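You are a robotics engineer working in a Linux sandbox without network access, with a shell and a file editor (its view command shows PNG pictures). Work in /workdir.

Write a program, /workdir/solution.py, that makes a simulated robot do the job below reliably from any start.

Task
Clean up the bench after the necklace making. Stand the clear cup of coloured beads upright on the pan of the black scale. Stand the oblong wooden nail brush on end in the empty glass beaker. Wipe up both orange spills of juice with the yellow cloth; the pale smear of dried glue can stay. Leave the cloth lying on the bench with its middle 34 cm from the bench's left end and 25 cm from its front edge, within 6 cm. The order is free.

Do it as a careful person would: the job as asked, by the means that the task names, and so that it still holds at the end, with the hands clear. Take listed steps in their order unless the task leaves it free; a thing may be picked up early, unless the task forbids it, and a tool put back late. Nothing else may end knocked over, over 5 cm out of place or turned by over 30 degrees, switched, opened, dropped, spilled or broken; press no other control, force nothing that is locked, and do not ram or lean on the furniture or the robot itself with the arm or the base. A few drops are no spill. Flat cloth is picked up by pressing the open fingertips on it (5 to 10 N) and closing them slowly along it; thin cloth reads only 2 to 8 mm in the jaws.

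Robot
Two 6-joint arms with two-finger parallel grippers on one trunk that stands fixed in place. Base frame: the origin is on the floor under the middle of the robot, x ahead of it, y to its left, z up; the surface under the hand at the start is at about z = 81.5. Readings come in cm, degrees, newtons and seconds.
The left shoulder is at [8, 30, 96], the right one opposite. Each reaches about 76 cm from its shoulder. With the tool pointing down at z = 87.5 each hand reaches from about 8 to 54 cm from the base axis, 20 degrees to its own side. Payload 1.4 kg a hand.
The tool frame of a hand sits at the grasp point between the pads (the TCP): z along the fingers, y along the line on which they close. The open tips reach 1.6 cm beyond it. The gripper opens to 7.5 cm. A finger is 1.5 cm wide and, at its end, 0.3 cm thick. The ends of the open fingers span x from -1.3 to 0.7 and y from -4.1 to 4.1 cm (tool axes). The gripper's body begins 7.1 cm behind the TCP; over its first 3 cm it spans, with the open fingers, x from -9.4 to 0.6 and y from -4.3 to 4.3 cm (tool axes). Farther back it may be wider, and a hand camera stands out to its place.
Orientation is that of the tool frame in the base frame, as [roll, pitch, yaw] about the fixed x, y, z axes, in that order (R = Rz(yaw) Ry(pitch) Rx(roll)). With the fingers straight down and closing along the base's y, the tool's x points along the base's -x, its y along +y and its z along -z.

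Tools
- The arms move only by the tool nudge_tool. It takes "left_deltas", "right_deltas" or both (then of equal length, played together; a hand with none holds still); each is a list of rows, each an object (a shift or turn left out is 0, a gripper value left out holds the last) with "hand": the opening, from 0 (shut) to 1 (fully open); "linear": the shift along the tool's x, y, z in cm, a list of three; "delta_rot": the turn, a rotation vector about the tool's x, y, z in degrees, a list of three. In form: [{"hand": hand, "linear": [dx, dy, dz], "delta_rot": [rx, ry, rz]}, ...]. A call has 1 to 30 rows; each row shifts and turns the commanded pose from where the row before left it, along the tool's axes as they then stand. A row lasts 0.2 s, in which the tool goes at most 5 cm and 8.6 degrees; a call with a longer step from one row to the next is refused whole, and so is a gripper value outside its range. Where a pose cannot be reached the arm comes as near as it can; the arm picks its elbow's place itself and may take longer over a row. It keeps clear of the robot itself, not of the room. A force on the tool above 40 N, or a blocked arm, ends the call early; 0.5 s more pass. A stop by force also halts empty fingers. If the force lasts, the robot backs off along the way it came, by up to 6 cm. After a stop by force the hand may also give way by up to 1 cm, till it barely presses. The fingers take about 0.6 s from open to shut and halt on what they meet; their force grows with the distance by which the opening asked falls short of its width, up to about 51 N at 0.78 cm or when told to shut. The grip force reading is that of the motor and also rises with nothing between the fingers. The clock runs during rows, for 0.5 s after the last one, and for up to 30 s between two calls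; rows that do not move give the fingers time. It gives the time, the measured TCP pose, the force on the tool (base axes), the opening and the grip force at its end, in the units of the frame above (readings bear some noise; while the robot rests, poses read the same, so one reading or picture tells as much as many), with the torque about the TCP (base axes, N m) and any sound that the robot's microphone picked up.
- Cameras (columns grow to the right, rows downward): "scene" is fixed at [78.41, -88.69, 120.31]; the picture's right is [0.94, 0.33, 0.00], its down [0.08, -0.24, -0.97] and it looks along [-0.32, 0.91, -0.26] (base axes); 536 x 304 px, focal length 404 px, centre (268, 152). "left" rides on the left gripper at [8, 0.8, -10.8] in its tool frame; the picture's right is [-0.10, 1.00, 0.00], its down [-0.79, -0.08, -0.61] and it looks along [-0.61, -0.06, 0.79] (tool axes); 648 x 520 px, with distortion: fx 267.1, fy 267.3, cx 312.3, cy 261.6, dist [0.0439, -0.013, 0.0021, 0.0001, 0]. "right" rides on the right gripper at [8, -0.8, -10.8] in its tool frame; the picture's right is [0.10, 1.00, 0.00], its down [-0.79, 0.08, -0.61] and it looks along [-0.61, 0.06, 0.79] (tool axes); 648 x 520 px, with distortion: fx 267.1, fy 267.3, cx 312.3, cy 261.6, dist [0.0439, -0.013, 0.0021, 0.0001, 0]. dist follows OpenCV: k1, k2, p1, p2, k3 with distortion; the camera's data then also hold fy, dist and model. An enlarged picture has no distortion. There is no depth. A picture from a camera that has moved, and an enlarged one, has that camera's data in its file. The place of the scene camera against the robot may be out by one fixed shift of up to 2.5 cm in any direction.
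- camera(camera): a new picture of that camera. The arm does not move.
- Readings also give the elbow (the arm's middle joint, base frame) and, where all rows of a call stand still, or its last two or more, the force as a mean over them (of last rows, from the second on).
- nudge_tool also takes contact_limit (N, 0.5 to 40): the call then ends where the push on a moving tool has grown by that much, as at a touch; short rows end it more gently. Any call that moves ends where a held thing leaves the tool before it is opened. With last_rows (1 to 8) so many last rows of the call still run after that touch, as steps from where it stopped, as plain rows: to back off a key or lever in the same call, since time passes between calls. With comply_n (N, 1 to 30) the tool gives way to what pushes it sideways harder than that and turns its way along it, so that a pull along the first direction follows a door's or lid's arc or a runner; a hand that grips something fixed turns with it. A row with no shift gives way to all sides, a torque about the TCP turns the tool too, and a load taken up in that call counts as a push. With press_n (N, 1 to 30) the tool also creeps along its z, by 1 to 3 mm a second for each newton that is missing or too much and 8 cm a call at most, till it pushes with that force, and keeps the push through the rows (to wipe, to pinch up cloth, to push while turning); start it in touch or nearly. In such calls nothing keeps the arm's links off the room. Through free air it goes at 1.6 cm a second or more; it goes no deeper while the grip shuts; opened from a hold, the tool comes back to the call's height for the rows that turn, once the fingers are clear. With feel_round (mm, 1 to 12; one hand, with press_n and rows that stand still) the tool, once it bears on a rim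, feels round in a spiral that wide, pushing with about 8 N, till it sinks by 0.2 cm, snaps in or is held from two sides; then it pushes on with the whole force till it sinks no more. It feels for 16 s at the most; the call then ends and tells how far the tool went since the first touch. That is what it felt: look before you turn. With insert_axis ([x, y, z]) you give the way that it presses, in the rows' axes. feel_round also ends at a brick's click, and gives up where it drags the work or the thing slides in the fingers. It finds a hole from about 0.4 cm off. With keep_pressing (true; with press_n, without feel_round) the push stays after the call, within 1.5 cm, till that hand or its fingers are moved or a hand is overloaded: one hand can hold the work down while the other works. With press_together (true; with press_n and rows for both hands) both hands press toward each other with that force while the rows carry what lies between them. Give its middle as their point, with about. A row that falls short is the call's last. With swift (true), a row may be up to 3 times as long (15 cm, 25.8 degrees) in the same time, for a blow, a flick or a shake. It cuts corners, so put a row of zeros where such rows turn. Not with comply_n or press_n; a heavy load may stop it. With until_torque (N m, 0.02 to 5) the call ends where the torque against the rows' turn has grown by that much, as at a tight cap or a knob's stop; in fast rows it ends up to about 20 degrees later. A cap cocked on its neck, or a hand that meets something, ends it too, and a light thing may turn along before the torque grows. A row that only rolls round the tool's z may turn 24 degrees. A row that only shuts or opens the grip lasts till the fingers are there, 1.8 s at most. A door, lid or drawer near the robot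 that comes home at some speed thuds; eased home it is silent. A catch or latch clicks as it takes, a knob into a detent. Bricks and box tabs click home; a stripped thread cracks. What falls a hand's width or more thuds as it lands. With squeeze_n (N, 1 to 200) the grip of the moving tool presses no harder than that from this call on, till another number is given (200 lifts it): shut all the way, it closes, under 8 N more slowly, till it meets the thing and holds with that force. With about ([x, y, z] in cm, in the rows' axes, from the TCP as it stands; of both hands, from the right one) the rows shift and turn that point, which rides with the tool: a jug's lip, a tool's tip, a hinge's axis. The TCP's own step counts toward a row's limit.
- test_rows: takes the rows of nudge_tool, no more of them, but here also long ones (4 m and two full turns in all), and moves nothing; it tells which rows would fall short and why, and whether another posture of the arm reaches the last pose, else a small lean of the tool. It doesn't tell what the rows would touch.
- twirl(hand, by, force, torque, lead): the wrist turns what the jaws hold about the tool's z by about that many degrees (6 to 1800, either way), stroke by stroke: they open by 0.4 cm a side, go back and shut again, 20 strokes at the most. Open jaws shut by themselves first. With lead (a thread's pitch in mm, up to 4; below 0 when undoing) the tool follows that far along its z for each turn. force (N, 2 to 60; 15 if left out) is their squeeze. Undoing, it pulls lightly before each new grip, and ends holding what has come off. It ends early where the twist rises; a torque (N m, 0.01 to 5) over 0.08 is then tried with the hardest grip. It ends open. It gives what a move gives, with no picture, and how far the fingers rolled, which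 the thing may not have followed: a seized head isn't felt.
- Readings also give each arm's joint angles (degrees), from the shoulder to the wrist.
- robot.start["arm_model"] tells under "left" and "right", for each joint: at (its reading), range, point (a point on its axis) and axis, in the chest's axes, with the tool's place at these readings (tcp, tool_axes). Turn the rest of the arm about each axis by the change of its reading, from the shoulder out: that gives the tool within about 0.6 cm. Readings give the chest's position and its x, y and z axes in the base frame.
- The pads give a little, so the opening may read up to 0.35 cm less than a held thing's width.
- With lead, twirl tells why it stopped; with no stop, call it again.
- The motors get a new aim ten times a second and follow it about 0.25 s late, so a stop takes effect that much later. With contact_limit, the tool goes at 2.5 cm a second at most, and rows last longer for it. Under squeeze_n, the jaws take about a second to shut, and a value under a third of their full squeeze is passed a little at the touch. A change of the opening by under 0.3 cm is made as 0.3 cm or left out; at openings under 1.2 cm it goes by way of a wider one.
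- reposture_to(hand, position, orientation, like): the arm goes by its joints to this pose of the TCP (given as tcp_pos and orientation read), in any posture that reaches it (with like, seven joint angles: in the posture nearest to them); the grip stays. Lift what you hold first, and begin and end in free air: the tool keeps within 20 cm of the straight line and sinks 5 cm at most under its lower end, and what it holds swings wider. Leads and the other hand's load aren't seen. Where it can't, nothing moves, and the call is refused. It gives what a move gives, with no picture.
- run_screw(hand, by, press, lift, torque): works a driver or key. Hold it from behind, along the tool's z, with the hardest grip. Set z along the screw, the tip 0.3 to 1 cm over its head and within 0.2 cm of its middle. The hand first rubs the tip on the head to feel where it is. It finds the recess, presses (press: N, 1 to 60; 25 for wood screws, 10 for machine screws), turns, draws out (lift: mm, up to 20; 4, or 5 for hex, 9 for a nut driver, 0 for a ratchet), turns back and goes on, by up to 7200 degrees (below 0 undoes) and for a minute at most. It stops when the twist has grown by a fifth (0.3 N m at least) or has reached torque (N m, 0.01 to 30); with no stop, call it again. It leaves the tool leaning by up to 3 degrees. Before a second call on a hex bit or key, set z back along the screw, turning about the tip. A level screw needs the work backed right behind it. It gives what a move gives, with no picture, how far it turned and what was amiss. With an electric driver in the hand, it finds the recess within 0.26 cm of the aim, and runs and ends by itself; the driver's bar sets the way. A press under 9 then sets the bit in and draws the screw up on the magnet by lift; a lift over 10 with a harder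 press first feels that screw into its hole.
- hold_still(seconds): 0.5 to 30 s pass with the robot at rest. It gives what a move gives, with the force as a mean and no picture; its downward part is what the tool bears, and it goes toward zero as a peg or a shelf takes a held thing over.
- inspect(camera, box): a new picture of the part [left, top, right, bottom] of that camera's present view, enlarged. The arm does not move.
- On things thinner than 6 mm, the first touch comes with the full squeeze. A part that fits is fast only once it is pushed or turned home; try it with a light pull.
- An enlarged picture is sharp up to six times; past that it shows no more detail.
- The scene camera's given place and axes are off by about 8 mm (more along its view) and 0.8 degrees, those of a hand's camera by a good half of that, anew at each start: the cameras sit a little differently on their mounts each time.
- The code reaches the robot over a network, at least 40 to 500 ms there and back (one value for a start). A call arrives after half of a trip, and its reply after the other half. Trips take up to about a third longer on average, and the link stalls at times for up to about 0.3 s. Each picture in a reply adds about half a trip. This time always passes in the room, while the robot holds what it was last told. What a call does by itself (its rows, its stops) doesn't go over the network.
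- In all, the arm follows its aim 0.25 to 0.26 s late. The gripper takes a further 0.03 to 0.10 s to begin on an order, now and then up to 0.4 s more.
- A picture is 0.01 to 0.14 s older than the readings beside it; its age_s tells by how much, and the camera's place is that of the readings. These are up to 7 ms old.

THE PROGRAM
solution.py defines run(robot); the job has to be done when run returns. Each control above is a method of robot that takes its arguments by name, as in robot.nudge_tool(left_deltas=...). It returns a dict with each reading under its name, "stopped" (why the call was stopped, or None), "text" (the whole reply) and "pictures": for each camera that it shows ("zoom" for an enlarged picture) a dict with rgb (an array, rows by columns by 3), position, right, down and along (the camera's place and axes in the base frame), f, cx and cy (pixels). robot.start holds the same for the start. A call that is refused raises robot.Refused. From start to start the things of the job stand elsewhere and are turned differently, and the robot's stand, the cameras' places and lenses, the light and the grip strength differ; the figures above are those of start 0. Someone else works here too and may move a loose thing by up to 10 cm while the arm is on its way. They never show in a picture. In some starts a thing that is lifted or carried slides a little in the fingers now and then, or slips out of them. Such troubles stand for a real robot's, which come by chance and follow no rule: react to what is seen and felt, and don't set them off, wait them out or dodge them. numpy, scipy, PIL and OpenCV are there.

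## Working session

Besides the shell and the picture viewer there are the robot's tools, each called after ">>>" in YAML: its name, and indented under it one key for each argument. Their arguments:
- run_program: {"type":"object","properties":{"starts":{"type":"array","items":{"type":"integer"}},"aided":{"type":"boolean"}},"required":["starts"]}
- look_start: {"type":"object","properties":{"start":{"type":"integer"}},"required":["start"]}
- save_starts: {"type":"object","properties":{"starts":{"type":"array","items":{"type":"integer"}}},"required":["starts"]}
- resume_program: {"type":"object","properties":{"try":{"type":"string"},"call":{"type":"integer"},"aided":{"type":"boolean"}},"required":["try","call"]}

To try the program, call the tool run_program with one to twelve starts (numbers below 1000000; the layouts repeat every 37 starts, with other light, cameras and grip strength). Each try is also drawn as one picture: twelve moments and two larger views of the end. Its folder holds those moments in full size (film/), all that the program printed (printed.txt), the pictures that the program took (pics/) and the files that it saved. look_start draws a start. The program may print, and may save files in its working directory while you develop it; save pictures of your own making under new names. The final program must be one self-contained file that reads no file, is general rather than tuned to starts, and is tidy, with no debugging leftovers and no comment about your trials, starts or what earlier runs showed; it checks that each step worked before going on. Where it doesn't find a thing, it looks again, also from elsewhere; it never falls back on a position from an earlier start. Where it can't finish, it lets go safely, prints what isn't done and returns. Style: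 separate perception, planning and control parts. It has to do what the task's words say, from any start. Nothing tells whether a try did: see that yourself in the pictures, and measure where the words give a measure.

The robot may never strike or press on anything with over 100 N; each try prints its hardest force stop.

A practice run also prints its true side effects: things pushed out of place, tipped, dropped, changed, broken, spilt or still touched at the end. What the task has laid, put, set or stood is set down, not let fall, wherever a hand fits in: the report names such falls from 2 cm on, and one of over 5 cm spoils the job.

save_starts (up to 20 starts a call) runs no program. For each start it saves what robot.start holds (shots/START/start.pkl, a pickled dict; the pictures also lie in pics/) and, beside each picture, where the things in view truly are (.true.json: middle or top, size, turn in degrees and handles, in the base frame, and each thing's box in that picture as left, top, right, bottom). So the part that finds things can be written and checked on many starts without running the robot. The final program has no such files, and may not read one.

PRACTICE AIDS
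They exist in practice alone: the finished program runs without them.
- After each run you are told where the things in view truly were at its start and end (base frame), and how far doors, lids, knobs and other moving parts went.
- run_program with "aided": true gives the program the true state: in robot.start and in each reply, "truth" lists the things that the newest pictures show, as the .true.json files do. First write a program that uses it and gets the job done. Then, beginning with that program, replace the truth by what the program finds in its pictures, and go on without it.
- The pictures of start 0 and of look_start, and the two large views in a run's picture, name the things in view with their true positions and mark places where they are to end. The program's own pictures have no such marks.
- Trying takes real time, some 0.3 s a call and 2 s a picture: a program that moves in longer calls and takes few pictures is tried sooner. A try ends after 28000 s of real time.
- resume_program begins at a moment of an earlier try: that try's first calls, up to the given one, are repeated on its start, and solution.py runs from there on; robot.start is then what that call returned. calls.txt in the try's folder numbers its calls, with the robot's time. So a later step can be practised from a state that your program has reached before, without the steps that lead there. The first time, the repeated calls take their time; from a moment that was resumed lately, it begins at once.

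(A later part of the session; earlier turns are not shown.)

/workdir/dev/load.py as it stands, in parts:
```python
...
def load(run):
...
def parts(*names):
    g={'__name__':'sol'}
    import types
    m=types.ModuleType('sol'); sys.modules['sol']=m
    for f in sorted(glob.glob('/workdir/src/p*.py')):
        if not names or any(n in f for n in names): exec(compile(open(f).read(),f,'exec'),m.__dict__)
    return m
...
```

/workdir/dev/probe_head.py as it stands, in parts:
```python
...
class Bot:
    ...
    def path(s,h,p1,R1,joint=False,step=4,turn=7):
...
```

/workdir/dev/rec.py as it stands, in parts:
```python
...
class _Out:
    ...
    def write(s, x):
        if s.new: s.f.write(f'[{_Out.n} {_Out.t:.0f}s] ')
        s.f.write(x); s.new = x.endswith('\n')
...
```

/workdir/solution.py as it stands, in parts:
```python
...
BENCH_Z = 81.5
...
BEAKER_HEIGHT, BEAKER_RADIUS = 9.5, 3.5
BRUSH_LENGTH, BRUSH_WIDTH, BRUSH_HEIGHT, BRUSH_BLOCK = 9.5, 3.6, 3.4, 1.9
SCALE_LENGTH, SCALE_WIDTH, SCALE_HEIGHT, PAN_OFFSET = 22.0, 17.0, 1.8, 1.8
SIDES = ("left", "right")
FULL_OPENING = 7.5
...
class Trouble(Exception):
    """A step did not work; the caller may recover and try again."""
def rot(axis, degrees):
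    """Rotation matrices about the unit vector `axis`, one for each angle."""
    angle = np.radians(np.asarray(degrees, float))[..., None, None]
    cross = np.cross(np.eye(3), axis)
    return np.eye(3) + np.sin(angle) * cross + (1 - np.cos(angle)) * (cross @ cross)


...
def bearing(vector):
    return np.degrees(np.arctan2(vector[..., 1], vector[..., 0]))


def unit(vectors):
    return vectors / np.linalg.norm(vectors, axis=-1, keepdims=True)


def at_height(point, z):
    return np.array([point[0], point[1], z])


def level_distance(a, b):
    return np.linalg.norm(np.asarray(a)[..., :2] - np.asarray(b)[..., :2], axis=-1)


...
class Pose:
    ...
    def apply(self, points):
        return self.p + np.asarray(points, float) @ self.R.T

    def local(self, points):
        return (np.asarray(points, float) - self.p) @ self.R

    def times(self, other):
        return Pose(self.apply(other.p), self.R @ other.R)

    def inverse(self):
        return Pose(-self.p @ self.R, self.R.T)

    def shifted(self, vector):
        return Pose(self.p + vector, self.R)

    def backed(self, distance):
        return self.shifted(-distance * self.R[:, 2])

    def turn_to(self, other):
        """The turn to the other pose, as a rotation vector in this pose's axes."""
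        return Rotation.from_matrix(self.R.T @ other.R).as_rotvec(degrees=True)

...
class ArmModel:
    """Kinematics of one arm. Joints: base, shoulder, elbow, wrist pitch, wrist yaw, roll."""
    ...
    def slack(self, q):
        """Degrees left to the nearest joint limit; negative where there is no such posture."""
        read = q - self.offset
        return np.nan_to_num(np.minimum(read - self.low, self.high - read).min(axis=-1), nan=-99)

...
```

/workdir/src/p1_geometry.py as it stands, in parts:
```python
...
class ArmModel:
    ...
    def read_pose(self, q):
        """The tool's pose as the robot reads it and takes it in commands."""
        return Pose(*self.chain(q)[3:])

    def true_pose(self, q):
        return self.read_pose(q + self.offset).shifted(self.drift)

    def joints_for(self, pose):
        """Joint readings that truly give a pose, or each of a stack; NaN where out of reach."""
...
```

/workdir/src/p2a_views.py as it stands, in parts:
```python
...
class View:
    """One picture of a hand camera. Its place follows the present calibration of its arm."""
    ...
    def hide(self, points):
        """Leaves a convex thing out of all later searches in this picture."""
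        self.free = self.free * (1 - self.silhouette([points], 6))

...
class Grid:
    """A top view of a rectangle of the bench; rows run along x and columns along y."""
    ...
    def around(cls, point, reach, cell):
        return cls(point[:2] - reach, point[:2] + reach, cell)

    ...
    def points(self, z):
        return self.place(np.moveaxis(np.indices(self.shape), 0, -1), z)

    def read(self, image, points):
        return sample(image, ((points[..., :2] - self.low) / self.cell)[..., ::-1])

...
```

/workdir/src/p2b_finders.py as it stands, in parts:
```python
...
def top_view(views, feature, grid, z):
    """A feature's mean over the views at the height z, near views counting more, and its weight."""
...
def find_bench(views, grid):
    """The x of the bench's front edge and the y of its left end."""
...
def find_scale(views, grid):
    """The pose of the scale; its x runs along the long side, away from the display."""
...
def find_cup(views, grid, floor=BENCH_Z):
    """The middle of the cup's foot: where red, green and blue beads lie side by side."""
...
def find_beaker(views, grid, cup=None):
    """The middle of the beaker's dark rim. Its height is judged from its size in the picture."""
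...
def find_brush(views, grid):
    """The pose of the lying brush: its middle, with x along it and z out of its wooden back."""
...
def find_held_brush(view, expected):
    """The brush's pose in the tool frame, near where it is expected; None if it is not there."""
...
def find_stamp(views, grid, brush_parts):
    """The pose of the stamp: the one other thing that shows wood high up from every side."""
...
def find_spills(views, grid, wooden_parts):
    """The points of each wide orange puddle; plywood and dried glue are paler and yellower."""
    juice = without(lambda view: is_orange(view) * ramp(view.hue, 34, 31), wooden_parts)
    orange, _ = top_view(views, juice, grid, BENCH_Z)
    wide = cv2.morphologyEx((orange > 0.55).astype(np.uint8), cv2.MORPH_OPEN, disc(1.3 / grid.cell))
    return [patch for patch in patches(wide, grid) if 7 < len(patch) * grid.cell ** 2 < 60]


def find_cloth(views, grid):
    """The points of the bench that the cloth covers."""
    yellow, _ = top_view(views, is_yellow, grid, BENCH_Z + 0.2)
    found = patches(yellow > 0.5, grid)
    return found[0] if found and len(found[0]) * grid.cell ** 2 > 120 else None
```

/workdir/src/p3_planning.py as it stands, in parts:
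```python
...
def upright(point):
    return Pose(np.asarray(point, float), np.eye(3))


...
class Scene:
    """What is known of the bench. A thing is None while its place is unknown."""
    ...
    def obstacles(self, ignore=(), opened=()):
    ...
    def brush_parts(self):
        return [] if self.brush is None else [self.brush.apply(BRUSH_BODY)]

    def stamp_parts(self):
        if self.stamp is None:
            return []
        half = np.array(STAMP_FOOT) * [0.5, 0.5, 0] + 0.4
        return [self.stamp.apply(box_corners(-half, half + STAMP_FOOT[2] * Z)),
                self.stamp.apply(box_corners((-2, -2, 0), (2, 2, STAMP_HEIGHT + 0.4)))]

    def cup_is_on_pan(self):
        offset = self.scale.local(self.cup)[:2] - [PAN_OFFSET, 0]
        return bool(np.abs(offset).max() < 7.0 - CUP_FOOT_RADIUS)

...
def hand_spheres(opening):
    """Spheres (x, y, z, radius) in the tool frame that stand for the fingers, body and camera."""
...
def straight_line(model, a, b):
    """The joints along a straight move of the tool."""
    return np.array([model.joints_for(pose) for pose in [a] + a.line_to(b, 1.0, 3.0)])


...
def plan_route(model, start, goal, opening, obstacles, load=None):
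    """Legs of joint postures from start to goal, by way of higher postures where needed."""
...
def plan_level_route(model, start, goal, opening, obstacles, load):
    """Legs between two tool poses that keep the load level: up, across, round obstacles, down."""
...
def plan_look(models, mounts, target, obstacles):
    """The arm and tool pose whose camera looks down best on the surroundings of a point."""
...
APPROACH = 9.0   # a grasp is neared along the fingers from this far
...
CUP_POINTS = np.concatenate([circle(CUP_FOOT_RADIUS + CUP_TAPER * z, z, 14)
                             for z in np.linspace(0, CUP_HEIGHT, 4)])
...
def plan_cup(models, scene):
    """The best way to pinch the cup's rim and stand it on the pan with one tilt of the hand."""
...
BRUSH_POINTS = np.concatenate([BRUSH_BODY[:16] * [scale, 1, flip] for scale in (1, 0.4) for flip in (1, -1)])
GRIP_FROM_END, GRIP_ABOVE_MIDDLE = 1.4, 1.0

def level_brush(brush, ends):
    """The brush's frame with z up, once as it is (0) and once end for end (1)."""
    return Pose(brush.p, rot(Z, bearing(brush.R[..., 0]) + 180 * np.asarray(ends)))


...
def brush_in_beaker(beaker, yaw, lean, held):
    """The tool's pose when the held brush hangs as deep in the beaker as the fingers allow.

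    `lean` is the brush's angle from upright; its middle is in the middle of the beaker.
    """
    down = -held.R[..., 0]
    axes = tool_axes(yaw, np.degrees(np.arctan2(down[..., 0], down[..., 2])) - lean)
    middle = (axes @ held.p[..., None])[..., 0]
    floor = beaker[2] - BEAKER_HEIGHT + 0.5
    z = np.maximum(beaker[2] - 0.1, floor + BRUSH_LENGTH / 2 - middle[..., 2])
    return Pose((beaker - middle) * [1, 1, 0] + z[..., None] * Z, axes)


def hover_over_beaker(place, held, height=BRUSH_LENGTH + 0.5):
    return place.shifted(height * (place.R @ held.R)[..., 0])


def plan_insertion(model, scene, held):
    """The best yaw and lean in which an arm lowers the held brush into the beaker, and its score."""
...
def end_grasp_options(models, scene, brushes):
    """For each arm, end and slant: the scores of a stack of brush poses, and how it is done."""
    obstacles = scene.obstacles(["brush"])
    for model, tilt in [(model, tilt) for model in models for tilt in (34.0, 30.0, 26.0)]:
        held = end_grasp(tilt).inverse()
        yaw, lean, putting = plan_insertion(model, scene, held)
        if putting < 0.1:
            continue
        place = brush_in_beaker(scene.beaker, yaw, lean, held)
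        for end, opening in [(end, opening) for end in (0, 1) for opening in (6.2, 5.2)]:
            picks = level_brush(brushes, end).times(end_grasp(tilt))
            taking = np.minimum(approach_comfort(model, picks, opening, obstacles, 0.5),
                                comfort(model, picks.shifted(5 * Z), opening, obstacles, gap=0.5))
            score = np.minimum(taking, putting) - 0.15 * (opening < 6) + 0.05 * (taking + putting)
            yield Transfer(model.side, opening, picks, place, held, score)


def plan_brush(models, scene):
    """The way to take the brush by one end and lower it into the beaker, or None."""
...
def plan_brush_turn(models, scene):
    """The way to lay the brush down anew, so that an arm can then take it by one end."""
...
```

```bash
cd /workdir && python - <<'E'
p='/workdir/src/p3_planning.py'; s=open(p).read()
s=s.replace("GRIP_FROM_END, GRIP_ABOVE_MIDDLE = 1.4, 1.0","GRIP_FROM_END, GRIP_ABOVE_MIDDLE = 1.25, 0.9\nBRUSH_RELEASE = 4.3   # the opening that lets the brush go inside the beaker")
s=s.replace('''    floor = beaker[2] - BEAKER_HEIGHT + 0.5
    z = np.maximum(beaker[2] - 0.1, floor + BRUSH_LENGTH / 2 - middle[..., 2])
''','''    fingers = hand_spheres(BRUSH_RELEASE)[:, :3] @ np.swapaxes(axes, -1, -2)
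    over_rim = np.abs(level_distance(fingers, middle[..., None, :]) - BEAKER_RADIUS) < 0.55
    z = np.maximum(beaker[2] - np.where(over_rim, fingers[..., 2], 1.0).min(axis=-1),
                   beaker[2] - BEAKER_HEIGHT + 0.4 + BRUSH_LENGTH / 2 - middle[..., 2])
''')
s=s.replace("            score = np.minimum(taking, putting) - 0.15 * (opening < 6) + 0.05 * (taking + putting)\n","            score = np.minimum(np.minimum(taking, putting), 1.1) - 0.15 * (opening < 6) + (tilt - 34) / 40\n")
open(p,'w').write(s)
E
cat > src/p4_control.py <<'E'


# ======================================================================================
# Control: moving an arm and its hand
# ======================================================================================

FAST, CARRY, SLOW, CREEP = 3.6, 1.8, 1.0, 0.4   # cm in a row of 0.2 s
MOST_ROWS = 30


class Link:
    """The robot and its newest readings."""

    def __init__(self, robot):
        self.robot, self.state = robot, robot.start

    def call(self, name, **arguments):
        try:
            reply = getattr(self.robot, name)(**arguments)
        except self.robot.Refused as refusal:
            raise Trouble(f"the robot refused a move: {refusal}") from refusal
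        if "time" in reply:
            self.state = reply
        return reply


def paced(model, path, speed):
    """Postures along a path, one for each row, starting and stopping softly."""
    poses = model.read_pose(path)
    turns = Rotation.from_matrix(poses.R)
    effort = np.maximum(np.linalg.norm(np.diff(poses.p, axis=0), axis=1) / speed,
                        np.degrees((turns[:-1].inv() * turns[1:]).magnitude()) / min(4 * speed, 7.5))
    run = np.append(0, np.cumsum(effort + 1e-6))
    count = int(np.ceil(run[-1])) + 2
    shares = np.minimum(np.minimum(np.arange(count), np.arange(count)[::-1]) / 3 + 1 / 3, 1)
    marks = np.append(0, np.cumsum(shares)) * run[-1] / shares.sum()
    return np.stack([np.interp(marks, run, joint) for joint in path.T], axis=1)


class Arm:
    """Moves one arm by true poses. Rows are relative, so each move starts from the readings."""

    def __init__(self, link, side):
        self.link, self.side = link, side
        self.model = ArmModel(side, link.state)
        self.load = None   # points of the held thing in the tool frame

    def reading(self, name):
        return self.link.state[f"{self.side}_{name}"]

    @property
    def joints(self):
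        return np.delete(self.reading("joint angles"), 2)

    @property
    def tool(self):
        return self.model.true_pose(self.joints)

    @property
    def opening(self):
        return self.reading("gripper_width")

    def play(self, rows, **options):
        for first in range(0, len(rows), MOST_ROWS):
            reply = self.link.call("nudge_tool", **options,
                                   **{f"{self.side}_deltas": rows[first:first + MOST_ROWS]})
            if reply["stopped"] or any("out of reach" in key for key in reply):
                raise Trouble(f"the {self.side} arm stopped: {reply['stopped'] or 'out of reach'}")

    def follow(self, legs, speed, **options):
        """Goes along legs of joint postures, the first of which begins where the arm is."""
        rows = []
        for leg in legs:
            if not np.isfinite(leg).all() or self.model.slack(leg[-1]) < -1:
                raise Trouble(f"the {self.side} arm cannot reach there")
            poses = self.model.read_pose(paced(self.model, leg, speed))
            rows += [{"linear": poses[i].local(poses.p[i + 1]).tolist(),
                      "delta_rot": poses[i].turn_to(poses[i + 1]).tolist()}
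                     for i in range(len(poses.p) - 1)]
        self.play(rows, **options)

    def travel(self, goal, obstacles, speed=FAST):
        """Goes to a posture or pose by a route that keeps clear of the obstacles."""
        q = self.model.joints_for(goal) if isinstance(goal, Pose) else goal
        if self.model.slack(q) < 0:
            raise Trouble(f"the {self.side} arm cannot reach there")
        if np.abs(q - self.joints).max() > 1.5:
            self.follow(plan_route(self.model, self.joints, q, self.opening, obstacles, self.load), speed)

    def glide(self, *poses, speed=SLOW, **options):
        stops = [self.tool, *poses]
        self.follow([straight_line(self.model, a, b) for a, b in zip(stops, poses)], speed, **options)

    def settle(self, pose, speed=SLOW, within=0.2):
        """Goes straight to a pose and takes out what the soft joints leave of the way."""
        for _ in range(4):
            tool = self.tool
            miss = np.linalg.norm(pose.p - tool.p)
            if miss < within and np.linalg.norm(tool.turn_to(pose)) < 1.2:
                return
            self.glide(pose, speed=speed)
        if np.linalg.norm(pose.p - self.tool.p) > 1.0:
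            raise Trouble(f"something holds the {self.side} hand back")

    def rise(self, height, speed=CARRY):
        """Lifts the hand, leaning it outward or drawing it in where its reach asks for that."""
        tool = self.tool
        inward = unit((self.model.base - tool.p) * [1, 1, 0])
        for share, lean, back in [(share, lean, back) for share in (1, 0.7, 0.4)
                                  for lean in (0, 8, 16, 24) for back in (0, 3)]:
            pose = Pose(tool.p + share * height * Z + back * inward,
                        rot(np.cross(Z, inward), lean) @ tool.R)
            if self.model.slack(self.model.joints_for(pose)) > 2:
                return self.glide(pose, speed=speed)
        raise Trouble(f"the {self.side} hand cannot rise")

    def open(self, width, steps=1):
        widths = np.linspace(self.opening, width, steps + 1)[1:]
        self.play([{"hand": float(np.clip(w / FULL_OPENING, 0, 1))} for w in widths] + [{}])
        self.load = None

    def grip(self, force):
        self.play([{"hand": 0.0}, {}, {}], squeeze_n=force)

    def look(self):
        picture = self.link.call("camera", camera=self.side)["pictures"][self.side]
        return View(picture, self.model, self.joints, self.opening)
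E
cat > src/p5_job.py <<'E'


# ======================================================================================
# The job
# ======================================================================================

PARKED = np.array([-50, 5, 89, 84, 90, -30.0])
SURVEY = np.array([PARKED, [-15, 0, 94, 84, 90, 0], [20, 0, 94, 84, 90, 0], [50, 5, 89, 84, 90, 20],
                   [32, 22, 58, 75, 90, 0], [-5, 22, 58, 75, 90, 0]])
ATTEMPTS = 5
SEARCH_REACH = 16.0


class Moved(Trouble):
    """A thing is no longer where the plan has it."""


class Job:
    def __init__(self, robot):
        link = Link(robot)
        self.arms = {side: Arm(link, side) for side in SIDES}
        self.models = [arm.model for arm in self.arms.values()]
        self.mounts = {}
        self.scene = Scene()

    # ---- moving about

    def park(self, arm):
        arm.travel(PARKED, self.scene.obstacles())

    def use(self, side):
        """The arm of this side, with the other one out of its way."""
        self.park(self.arms[SIDES[side == SIDES[0]]])
        return self.arms[side]

    def clear_the_bench(self):
        """Lifts both hands out from among the things and swings them aside."""
        for arm in self.arms.values():
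            arm.rise(9)
            arm.travel(PARKED, [ANYTHING_ON_BENCH])

    # ---- looking

    def tour(self, arm):
        """Pictures of the bench from high above, ending where they began."""
        views = []
        for posture in SURVEY:
            arm.travel(posture, [ANYTHING_ON_BENCH])
            views.append(arm.look())
        arm.travel(PARKED, [ANYTHING_ON_BENCH])
        return views

    def survey(self):
        """Calibrates the arms the first time, and finds everything on the bench."""
        views = []
        for arm in self.arms.values():
            self.park(arm)
        for side, arm in self.arms.items():
            own = self.tour(arm)
            if side not in self.mounts:
                for calibrate in (calibrate_joints, calibrate_mount, calibrate_colour):
                    calibrate(arm.model, own)
                self.mounts[side] = own[0].tool.inverse().times(own[0].camera)
                print(side, arm.model.offset, arm.model.camera_shift, arm.model.grey)
            views += own
        scene = self.scene
        if scene.corner is None:
            scene.corner = find_bench(views, Grid((8, -70), (85, 85), 0.4))
        if scene.corner is None:
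            raise Trouble("the bench's edges were not seen")
        grid = Grid(scene.corner[:2] * [1, 0] - [1, 62], (82, scene.corner[1] + 1), 0.3)
        scene.scale = find_scale(views, grid)
        scene.cup = self.cup_in(views, grid)
        scene.beaker = find_beaker(views, grid, scene.cup)
        scene.brush = find_brush(views, grid)
        scene.stamp = find_stamp(views, Grid(grid.low + [0, 30], (70, scene.corner[1]), 0.3), scene.brush_parts())
        scene.cloth = find_cloth(views, grid)
        scene.spills = [spill for spill in find_spills(views, grid, scene.brush_parts() + scene.stamp_parts())
                        if any(level_distance(spill[0], model.base) < 50 for model in self.models)]
        scene.bare = cKDTree(grid.points(0)[top_view(views, is_bench, grid, BENCH_Z)[0] > 0.6][:, :2])
        print("survey corner", scene.corner, "scale", scene.scale and scene.scale.p, "cup", scene.cup, "beaker", scene.beaker,
              "brush", scene.brush and (scene.brush.p, bearing(scene.brush.R[:, 0])), "stamp", scene.stamp and (scene.stamp.p, bearing(scene.stamp.R[:, 0])),
              "cloth", None if scene.cloth is None else scene.cloth.mean(0), "spills", [s.mean(0) for s in scene.spills])

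    def cup_in(self, views, grid):
        """The cup's foot, on the bench or on the scale."""
        if self.scene.scale is not None:
            cup = find_cup(views, grid, BENCH_Z + SCALE_HEIGHT)
            if cup is not None and (np.abs(self.scene.scale.local(cup)[:2])
                                    < [SCALE_LENGTH / 2, SCALE_WIDTH / 2]).all():
                return cup
        return find_cup(views, grid)

    def place_of(self, name):
        thing = getattr(self.scene, name)
        return thing.p if isinstance(thing, Pose) else np.reshape(thing, (-1, 3)).mean(axis=0)

    def spot(self, name, view):
        """Seeks a thing round its last known place in one picture. Returns how far it has moved."""
        before = self.place_of(name)
        large = name in ("scale", "cloth")
        grid = Grid.around(before, SEARCH_REACH + 12 * large, 0.3 if large else 0.2)
        finder = {"scale": find_scale, "cup": self.cup_in, "brush": find_brush, "cloth": find_cloth,
                  "beaker": lambda views, grid: find_beaker(views, grid, self.scene.cup)}[name]
        found = finder([view], grid)
        if found is None:
            print(name, "not seen")
            return None
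        setattr(self.scene, name, found)
        print(name, "at", self.place_of(name), "moved", self.place_of(name) - before)
        return level_distance(self.place_of(name), before)

    def look_down_on(self, target, sides=SIDES):
        side, pose = plan_look([self.arms[side].model for side in sides], self.mounts, target,
                               self.scene.obstacles())
        arm = self.use(side)
        arm.travel(pose, self.scene.obstacles())
        return arm.look()

    def locate(self, name):
        """Finds a thing anew: from above its last place, from beside that, then all over the bench."""
        if getattr(self.scene, name) is not None:
            for aside in (0, 8, -8):
                if self.spot(name, self.look_down_on(self.place_of(name) + aside * Y)) is not None:
                    return
        self.survey()
        if getattr(self.scene, name) is None:
            raise Trouble(f"the {name} was not found")

    def close_in(self, arm, name, grasp, opening):
        """Brings the open hand to a grasp, looking at the thing on the way and following it."""
        def frame():
            thing = getattr(self.scene, name)
            if not isinstance(thing, Pose):
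                return upright(thing)
            ends = level_brush(thing, [0, 1])
            return ends[np.argmax(ends.R[:, :, 0] @ along)]

        along = X if name == "cup" else self.scene.brush.R[:, 0]
        relative = frame().inverse().times(grasp)
        arm.open(opening)
        arm.travel(grasp.backed(APPROACH), self.scene.obstacles())
        for back in (APPROACH, 4.5):
            arm.settle(grasp.backed(back), within=0.4)
            moved = self.spot(name, arm.look())
            seen = frame().times(relative)
            if moved is None or moved > 2.0 or np.linalg.norm(grasp.turn_to(seen)) > 12:
                arm.glide(grasp.backed(APPROACH))
                raise Trouble(f"the {name} is out of sight") if moved is None else Moved(f"the {name} has moved")
            grasp = seen
        arm.settle(grasp)
        print("at grasp", grasp.p, arm.tool.p - grasp.p)

    # ---- the cup

    def cup_to_scale(self):
        scene = self.scene
        if scene.cup_is_on_pan():
            return
        plan = plan_cup(self.models, scene)
        arm = self.use(plan.side)
        self.close_in(arm, "cup", plan.pick, plan.opening)
        arm.grip(15)
        print("cup grip", arm.opening, arm.reading("grasp_force"))
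        if arm.opening > 1.2:
            raise Trouble("the fingers did not shut on the cup's wall")
        arm.load = plan.held.apply(CUP_POINTS)
        hover = plan.place.shifted(1.5 * Z)
        self.carry_level(arm, hover)
        view = arm.look()
        foot = view.tool.times(plan.held).p
        seen = find_cup([view], Grid.around(foot, 8, 0.2), foot[2])
        print("held cup", foot, seen, arm.opening)
        if seen is None or level_distance(seen, foot) > 2.5:
            raise Trouble("the cup is not in the hand")
        view.hide(view.tool.apply(arm.load))
        on_scale = scene.scale.local(plan.place.times(plan.held).p)
        if (self.spot("scale", view) or 0) > 2.0:
            hover = hover.shifted(scene.scale.apply(on_scale) - plan.place.times(plan.held).p)
            self.carry_level(arm, hover)
        arm.settle(hover, within=0.3)
        arm.glide(hover.shifted(-2.0 * Z), speed=CREEP)
        scene.cup = at_height(arm.tool.times(plan.held).p, BENCH_Z + SCALE_HEIGHT)
        print("cup down", arm.tool.times(plan.held).p, arm.reading("wrist_force"))
        arm.open(plan.opening, steps=4)
        arm.glide(arm.tool.backed(APPROACH + 2))
        if self.spot("cup", arm.look()) is None or not scene.cup_is_on_pan():
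            raise Trouble("the cup is not on the pan")

    def carry_level(self, arm, goal):
        legs = plan_level_route(arm.model, arm.tool, goal, arm.opening,
                                self.scene.obstacles(["cup"]), arm.load)
        if legs is None:
            raise Trouble("no free way for the cup")
        arm.follow(legs, SLOW)

    # ---- the brush

    def take_brush(self, plan):
        arm = self.use(plan.side)
        self.close_in(arm, "brush", plan.pick, plan.opening)
        arm.grip(30)
        print("brush grip", arm.opening, arm.reading("grasp_force"))
        if not BRUSH_WIDTH - 0.9 < arm.opening < BRUSH_WIDTH + 0.6:
            raise Trouble("the fingers did not shut on the brush")
        arm.load = plan.held.apply(BRUSH_POINTS)
        return arm

    def turn_brush(self):
        """Lays the brush down anew, so that it can be taken by one end."""
        plan = plan_brush_turn(self.models, self.scene)
        arm = self.take_brush(plan)
        hover = plan.place.shifted(1.5 * Z)
        legs = plan_level_route(arm.model, arm.tool, hover, arm.opening,
                                self.scene.obstacles(["brush"]), arm.load)
        if legs is None:
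            raise Trouble("no free way for the brush")
        arm.follow(legs, CARRY)
        arm.settle(hover, within=0.3)
        arm.glide(hover.shifted(-1.8 * Z), speed=CREEP)
        self.scene.brush = plan.place.times(plan.held)
        arm.open(5.2, steps=2)
        arm.glide(arm.tool.backed(APPROACH))
        if self.spot("brush", arm.look()) is None:
            raise Trouble("the brush is out of sight")

    def brush_to_beaker(self):
        scene = self.scene
        plan = plan_brush(self.models, scene)
        if plan is None:
            self.turn_brush()
            plan = plan_brush(self.models, scene)
        if plan is None:
            raise Moved("the brush still lies awkwardly")
        upside = scene.brush.R
        arm = self.take_brush(plan)
        held = plan.held
        roll = level_brush(scene.brush, 0).inverse().times(scene.brush)
        arm.glide(arm.tool.shifted(4 * Z))
        for _ in range(ATTEMPTS):
            held = self.check_brush(arm, held)
            yaw, lean, score = plan_insertion(arm.model, scene, held)
            if score < -0.5:
                raise Trouble("the beaker is out of reach")
            hover = hover_over_beaker(brush_in_beaker(scene.beaker, yaw, lean, held), held)
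            arm.travel(hover, scene.obstacles(["brush"]), CARRY)
            arm.settle(hover, within=0.4)
            view = arm.look()
            held = self.check_brush(arm, held, view)
            view.hide(view.tool.apply(held.apply(BRUSH_BODY)))
            moved = self.spot("beaker", view)
            if moved is not None and moved < 1.5:
                break
        else:
            raise Trouble("the beaker was not found under the brush")
        place = brush_in_beaker(scene.beaker, yaw, lean, held)
        print("place", place.p, yaw, lean)
        arm.settle(hover_over_beaker(place, held), within=0.2)
        arm.settle(hover_over_beaker(place, held, 6.0), within=0.25)
        view = arm.look()
        self.check_brush(arm, held, view)
        view.hide(view.tool.apply(held.apply(BRUSH_BODY)))
        self.spot("beaker", view)
        arm.settle(hover_over_beaker(place, held, 1.5), within=0.25)
        arm.glide(place, speed=CREEP)
        print("brush down", arm.tool.p - place.p, arm.tool.times(held).p)
        arm.look()
        arm.open(BRUSH_RELEASE)
        scene.brush = None
        arm.glide(arm.tool.backed(3).shifted(Z), arm.tool.backed(8).shifted(5 * Z))
        arm.look()

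    def check_brush(self, arm, held, view=None):
        """Where the brush is in the hand now."""
        seen = find_held_brush(view or arm.look(), held)
        print("held brush", arm.opening, held.p, seen and (seen.p, held.turn_to(seen)))
        if seen is None:
            raise Trouble("the brush is not in the hand")
        arm.load = seen.apply(BRUSH_POINTS)
        return seen


def run(robot):
    job = Job(robot)
    job.clear_the_bench()
    job.survey()
    job.cup_to_scale()
    job.brush_to_beaker()
E
sed -i 's/^ROBOT_PLATE = .*/&\nANYTHING_ON_BENCH = Prism(upright([0, 0, 0]), BENCH_Z + BEAKER_HEIGHT + 1, half=(100, 150))/' src/p3_planning.py
cat > dev/build.sh <<'E'
#!/bin/bash
cd /workdir; cat src/p*.py > solution.py
for f in "$@"; do [ "$f" = dev ] && cat dev/rec.py >> solution.py || cat "$f" >> solution.py; done
python -m py_compile solution.py && wc -l solution.py
E
chmod +x dev/build.sh; dev/build.sh dev
cat > dev/fake.py <<'E'
"""kinematic fake robot that replays the survey pictures of an earlier run (checks code paths only)"""
import sys,warnings; sys.path.insert(0,'/workdir/dev'); warnings.simplefilter('ignore')
from load import *
class Replay:
    class Refused(Exception): pass
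    def __init__(s,run): s.L=load(run); s.start=s.L[0][2]; s.i=0
    def __getattr__(s,name):
        def f(**kw):
            s.i+=1
            if s.i>=len(s.L): raise SystemExit(f'end of record at {s.i}')
            n,k,r=s.L[s.i]
            if n!=name or set(k)!=set(kw): raise SystemExit(f'diverged at call {s.i}: {name} {list(kw)} vs {n} {list(k)}')
            return r
        return f
if __name__=='__main__':
    S=parts(); S.run(Replay(sys.argv[1]))
E
python dev/plantest.py 0 4 5 27
```

```text
1563 solution.py
0 cup r (40,-30 y5 t26)(60,-26 y-23 t26) 1.2 off[-0.3 -0. ] brush l 6.2 (46,33 y-258 t-34)(27,-17 y-66 t56) 1.1 legs 3 0.6s
4 cup r (41,-21 y20 t26)(60,-26 y-23 t26) 1.2 off[-0.3 -0. ] no way to take the brush 1.5s
5 cup r (43,-23 y16 t26)(60,-26 y-23 t26) 1.2 off[-0.3 -0. ] brush l 6.2 (42,37 y-262 t-30)(32,-14 y-59 t60) 0.9 legs 2 0.4s
27 cup r (36,-27 y13 t26)(60,-26 y-23 t26) 1.2 off[-0.3 -0. ] brush l 6.2 (44,29 y-234 t-34)(27,-11 y-63 t56) 0.6 legs 2 0.4s
```

>>> run_program:
  starts: [0]

```text
start 0: the program crashed; ended at 77 s after 45 calls; force stops 0; side effects: none; picture: runs/010_start0/film.png
truly, at the start (base frame, cm): bead cup middle [40.4, -26.8, 85.8], turned -80.0 degrees; kitchen scale pan top [61.8, -23.0, 83.3], turned -90.0 degrees; nail brush middle [46.6, 30.0, 83.2], turned -78.0 degrees; lab beaker middle [27.5, -17.4, 86.2], turned -173.0 degrees; cleaning cloth middle [56.2, 5.8, 81.6], its own corners [[43.9, 18.4, 81.6], [43.5, -5.5, 81.7], [67.7, -6.2, 81.6], [68.1, 17.7, 81.6]], 100% lying open; long workbench top [56.0, -45.0, 81.5], turned -90.0 degrees; index card middle [32.0, 27.0, 81.6], turned -90.0 degrees; rubber stamp middle [53.0, 30.0, 85.4], turned -90.0 degrees; battery tester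 middle [57.0, -60.0, 82.9], turned -98.0 degrees; plywood offcut middle [52.0, -34.0, 81.8], turned -40.0 degrees; ink pad middle [70.0, 26.0, 82.3], turned -90.0 degrees; left spring contact middle [61.1, -43.2, 84.1], slid to -0.0 (shut 0.0, open 0.4); battery tray middle [56.0, -74.0, 82.4], turned -90.0 degrees; kitchen scale tare button middle [51.4, -28.5, 83.4], slid to -0.0 (shut 0.0, open 0.2); rechargeable battery middle [56.0, -78.2, 82.6], turned 0.0 degrees; battery charger middle [66.0, -45.0, 82.9], turned -90.0 degrees
truly, at the end (base frame, cm): bead cup middle [60.9, -22.4, 87.6], turned -109.0 degrees; kitchen scale pan top [61.8, -23.0, 83.3], turned -90.0 degrees; nail brush middle [46.6, 30.0, 83.2], turned -78.0 degrees; lab beaker middle [27.5, -17.4, 86.2], turned -173.0 degrees; cleaning cloth middle [56.2, 5.8, 81.6], its own corners [[43.9, 18.4, 81.6], [43.5, -5.5, 81.7], [67.7, -6.2, 81.6], [68.1, 17.7, 81.6]], 100% lying open; long workbench top [56.0, -45.0, 81.5], turned -90.0 degrees; kitchen scale tare button middle [51.4, -28.5, 83.4], slid to -0.0 (shut 0.0, open 0.2); kitchen scale middle [60.0, -23.0, 82.4], turned -90.0 degrees; plywood offcut middle [52.0, -34.0, 81.8], turned -40.0 degrees; left spring contact middle [61.1, -43.2, 84.1], slid to -0.0 (shut 0.0, open 0.4); right spring contact middle [61.1, -46.8, 84.1], slid to -0.0 (shut 0.0, open 0.4); battery charger middle [66.0, -45.0, 82.9], turned -90.0 degrees; plywood offcut middle [73.0, -12.0, 81.8], turned -110.0 degrees; charger switch middle [69.5, -47.7, 84.6], turned to -12.0 degrees (shut -12.0, open 12.0); index card middle [32.0, 27.0, 81.6], turned -90.0 degrees; test key middle [59.2, -60.3, 84.4], slid to -0.0 (shut 0.0, open 0.2)
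truly, parts that move: left spring contact slides from 0 (shut) to 4 (open) mm: -0 at the start, -0 to -0 on the way, -0 at the end; kitchen scale tare button slides from 0 (shut) to 2 (open) mm: -0 at the start, -0 to -0 on the way, -0 at the end; test key slides from 0 (shut) to 2 (open) mm: -0 at the start, -0 to -0 on the way, -0 at the end; tester spring contact slides from 0 (shut) to 4 (open) mm: -0 at the start, -0 to -0 on the way, -0 at the end; right spring contact slides from 0 (shut) to 4 (open) mm: -0 at the start, -0 to -0 on the way, -0 at the end; charger switch turns from -12 (shut) to 12 (open) degrees: -12 at the start, -12 to -12 on the way, -12 at the end
Traceback (most recent call last):
  File "solution.py", line 1560, in run
    try: _run(_Rec(robot))
         ~~~~^^^^^^^^^^^^^
  File "solution.py", line 1531, in run
    job.brush_to_beaker()
    ~~~~~~~~~~~~~~~~~~~^^
  File "solution.py", line 1474, in brush_to_beaker
    self.turn_brush()
    ~~~~~~~~~~~~~~~^^
  File "solution.py", line 1454, in turn_brush
    plan = plan_brush_turn(self.models, self.scene)
  File "solution.py", line 1115, in plan_brush_turn
    raise Trouble("no way to take the brush")
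<run_path>.Trouble: no way to take the brush
```

```bash
cd /workdir && ls && wc -l src/* && cat runs/010_start0/out.txt | tail -40
```

```text
__pycache__
dev
pics
runs
shots
solution.py
src
start0
view
  206 src/p1_geometry.py
  189 src/p2a_views.py
  345 src/p2b_finders.py
  376 src/p3_planning.py
  127 src/p4_control.py
  288 src/p5_job.py
 1531 total
[16 24s] left [-0.8   0.    0.    0.77 -0.4   2.27] [-0.    0.01  0.11] [159. 162. 160.]
[28 40s] right [-0.77  0.    0.   -0.61  0.61  0.11] [-0.52 -0.09  0.56] [149. 153. 152.]
[28 40s] survey corner [20.2 40.6 81.5] scale [ 59.62 -23.66  81.5 ] cup [ 40.48 -26.27  81.5 ] beaker [ 27.87 -17.16  90.54] brush (array([47.13, 30.17, 82.36]), np.float64(99.0892566267524)) stamp (array([53.1, 30.4, 81.5]), np.float64(90.0)) cloth [56.58  5.96 81.5 ] spills [array([34.5 ,  2.18, 81.5 ]), array([34.22, 15.28, 81.5 ])]
[31 47s] cup at [ 40.75 -27.    81.5 ] moved [ 0.27 -0.73  0.  ]
[34 51s] cup at [ 40.78 -27.21  81.5 ] moved [ 0.03 -0.21  0.  ]
[35 53s] at grasp [ 40.57 -30.68  89.37] [0.04 0.14 0.1 ]
[36 57s] cup grip 0.48 17.3
[39 65s] held cup [ 60.67 -23.83  84.4 ] [ 60.52 -23.66  84.4 ] 0.51
[39 65s] scale not seen
[42 70s] cup down [ 61.1  -23.6   83.13] [7.3, 0.5, 1.1]
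[45 76s] cup at [ 61.46 -22.83  83.3 ] moved [0.36 0.77 0.  ]
[45 76s] Traceback (most recent call last):
  File "solution.py", line 1560, in run
    try: _run(_Rec(robot))
         ~~~~^^^^^^^^^^^^^
  File "solution.py", line 1531, in run
    job.brush_to_beaker()
    ~~~~~~~~~~~~~~~~~~~^^
  File "solution.py", line 1474, in brush_to_beaker
    self.turn_brush()
    ~~~~~~~~~~~~~~~^^
  File "solution.py", line 1454, in turn_brush
    plan = plan_brush_turn(self.models, self.scene)
  File "solution.py", line 1115, in plan_brush_turn
    raise Trouble("no way to take the brush")
<run_path>.Trouble: no way to take the brush
[45 76s] 
[45 76s] real 107 cpu 7
```

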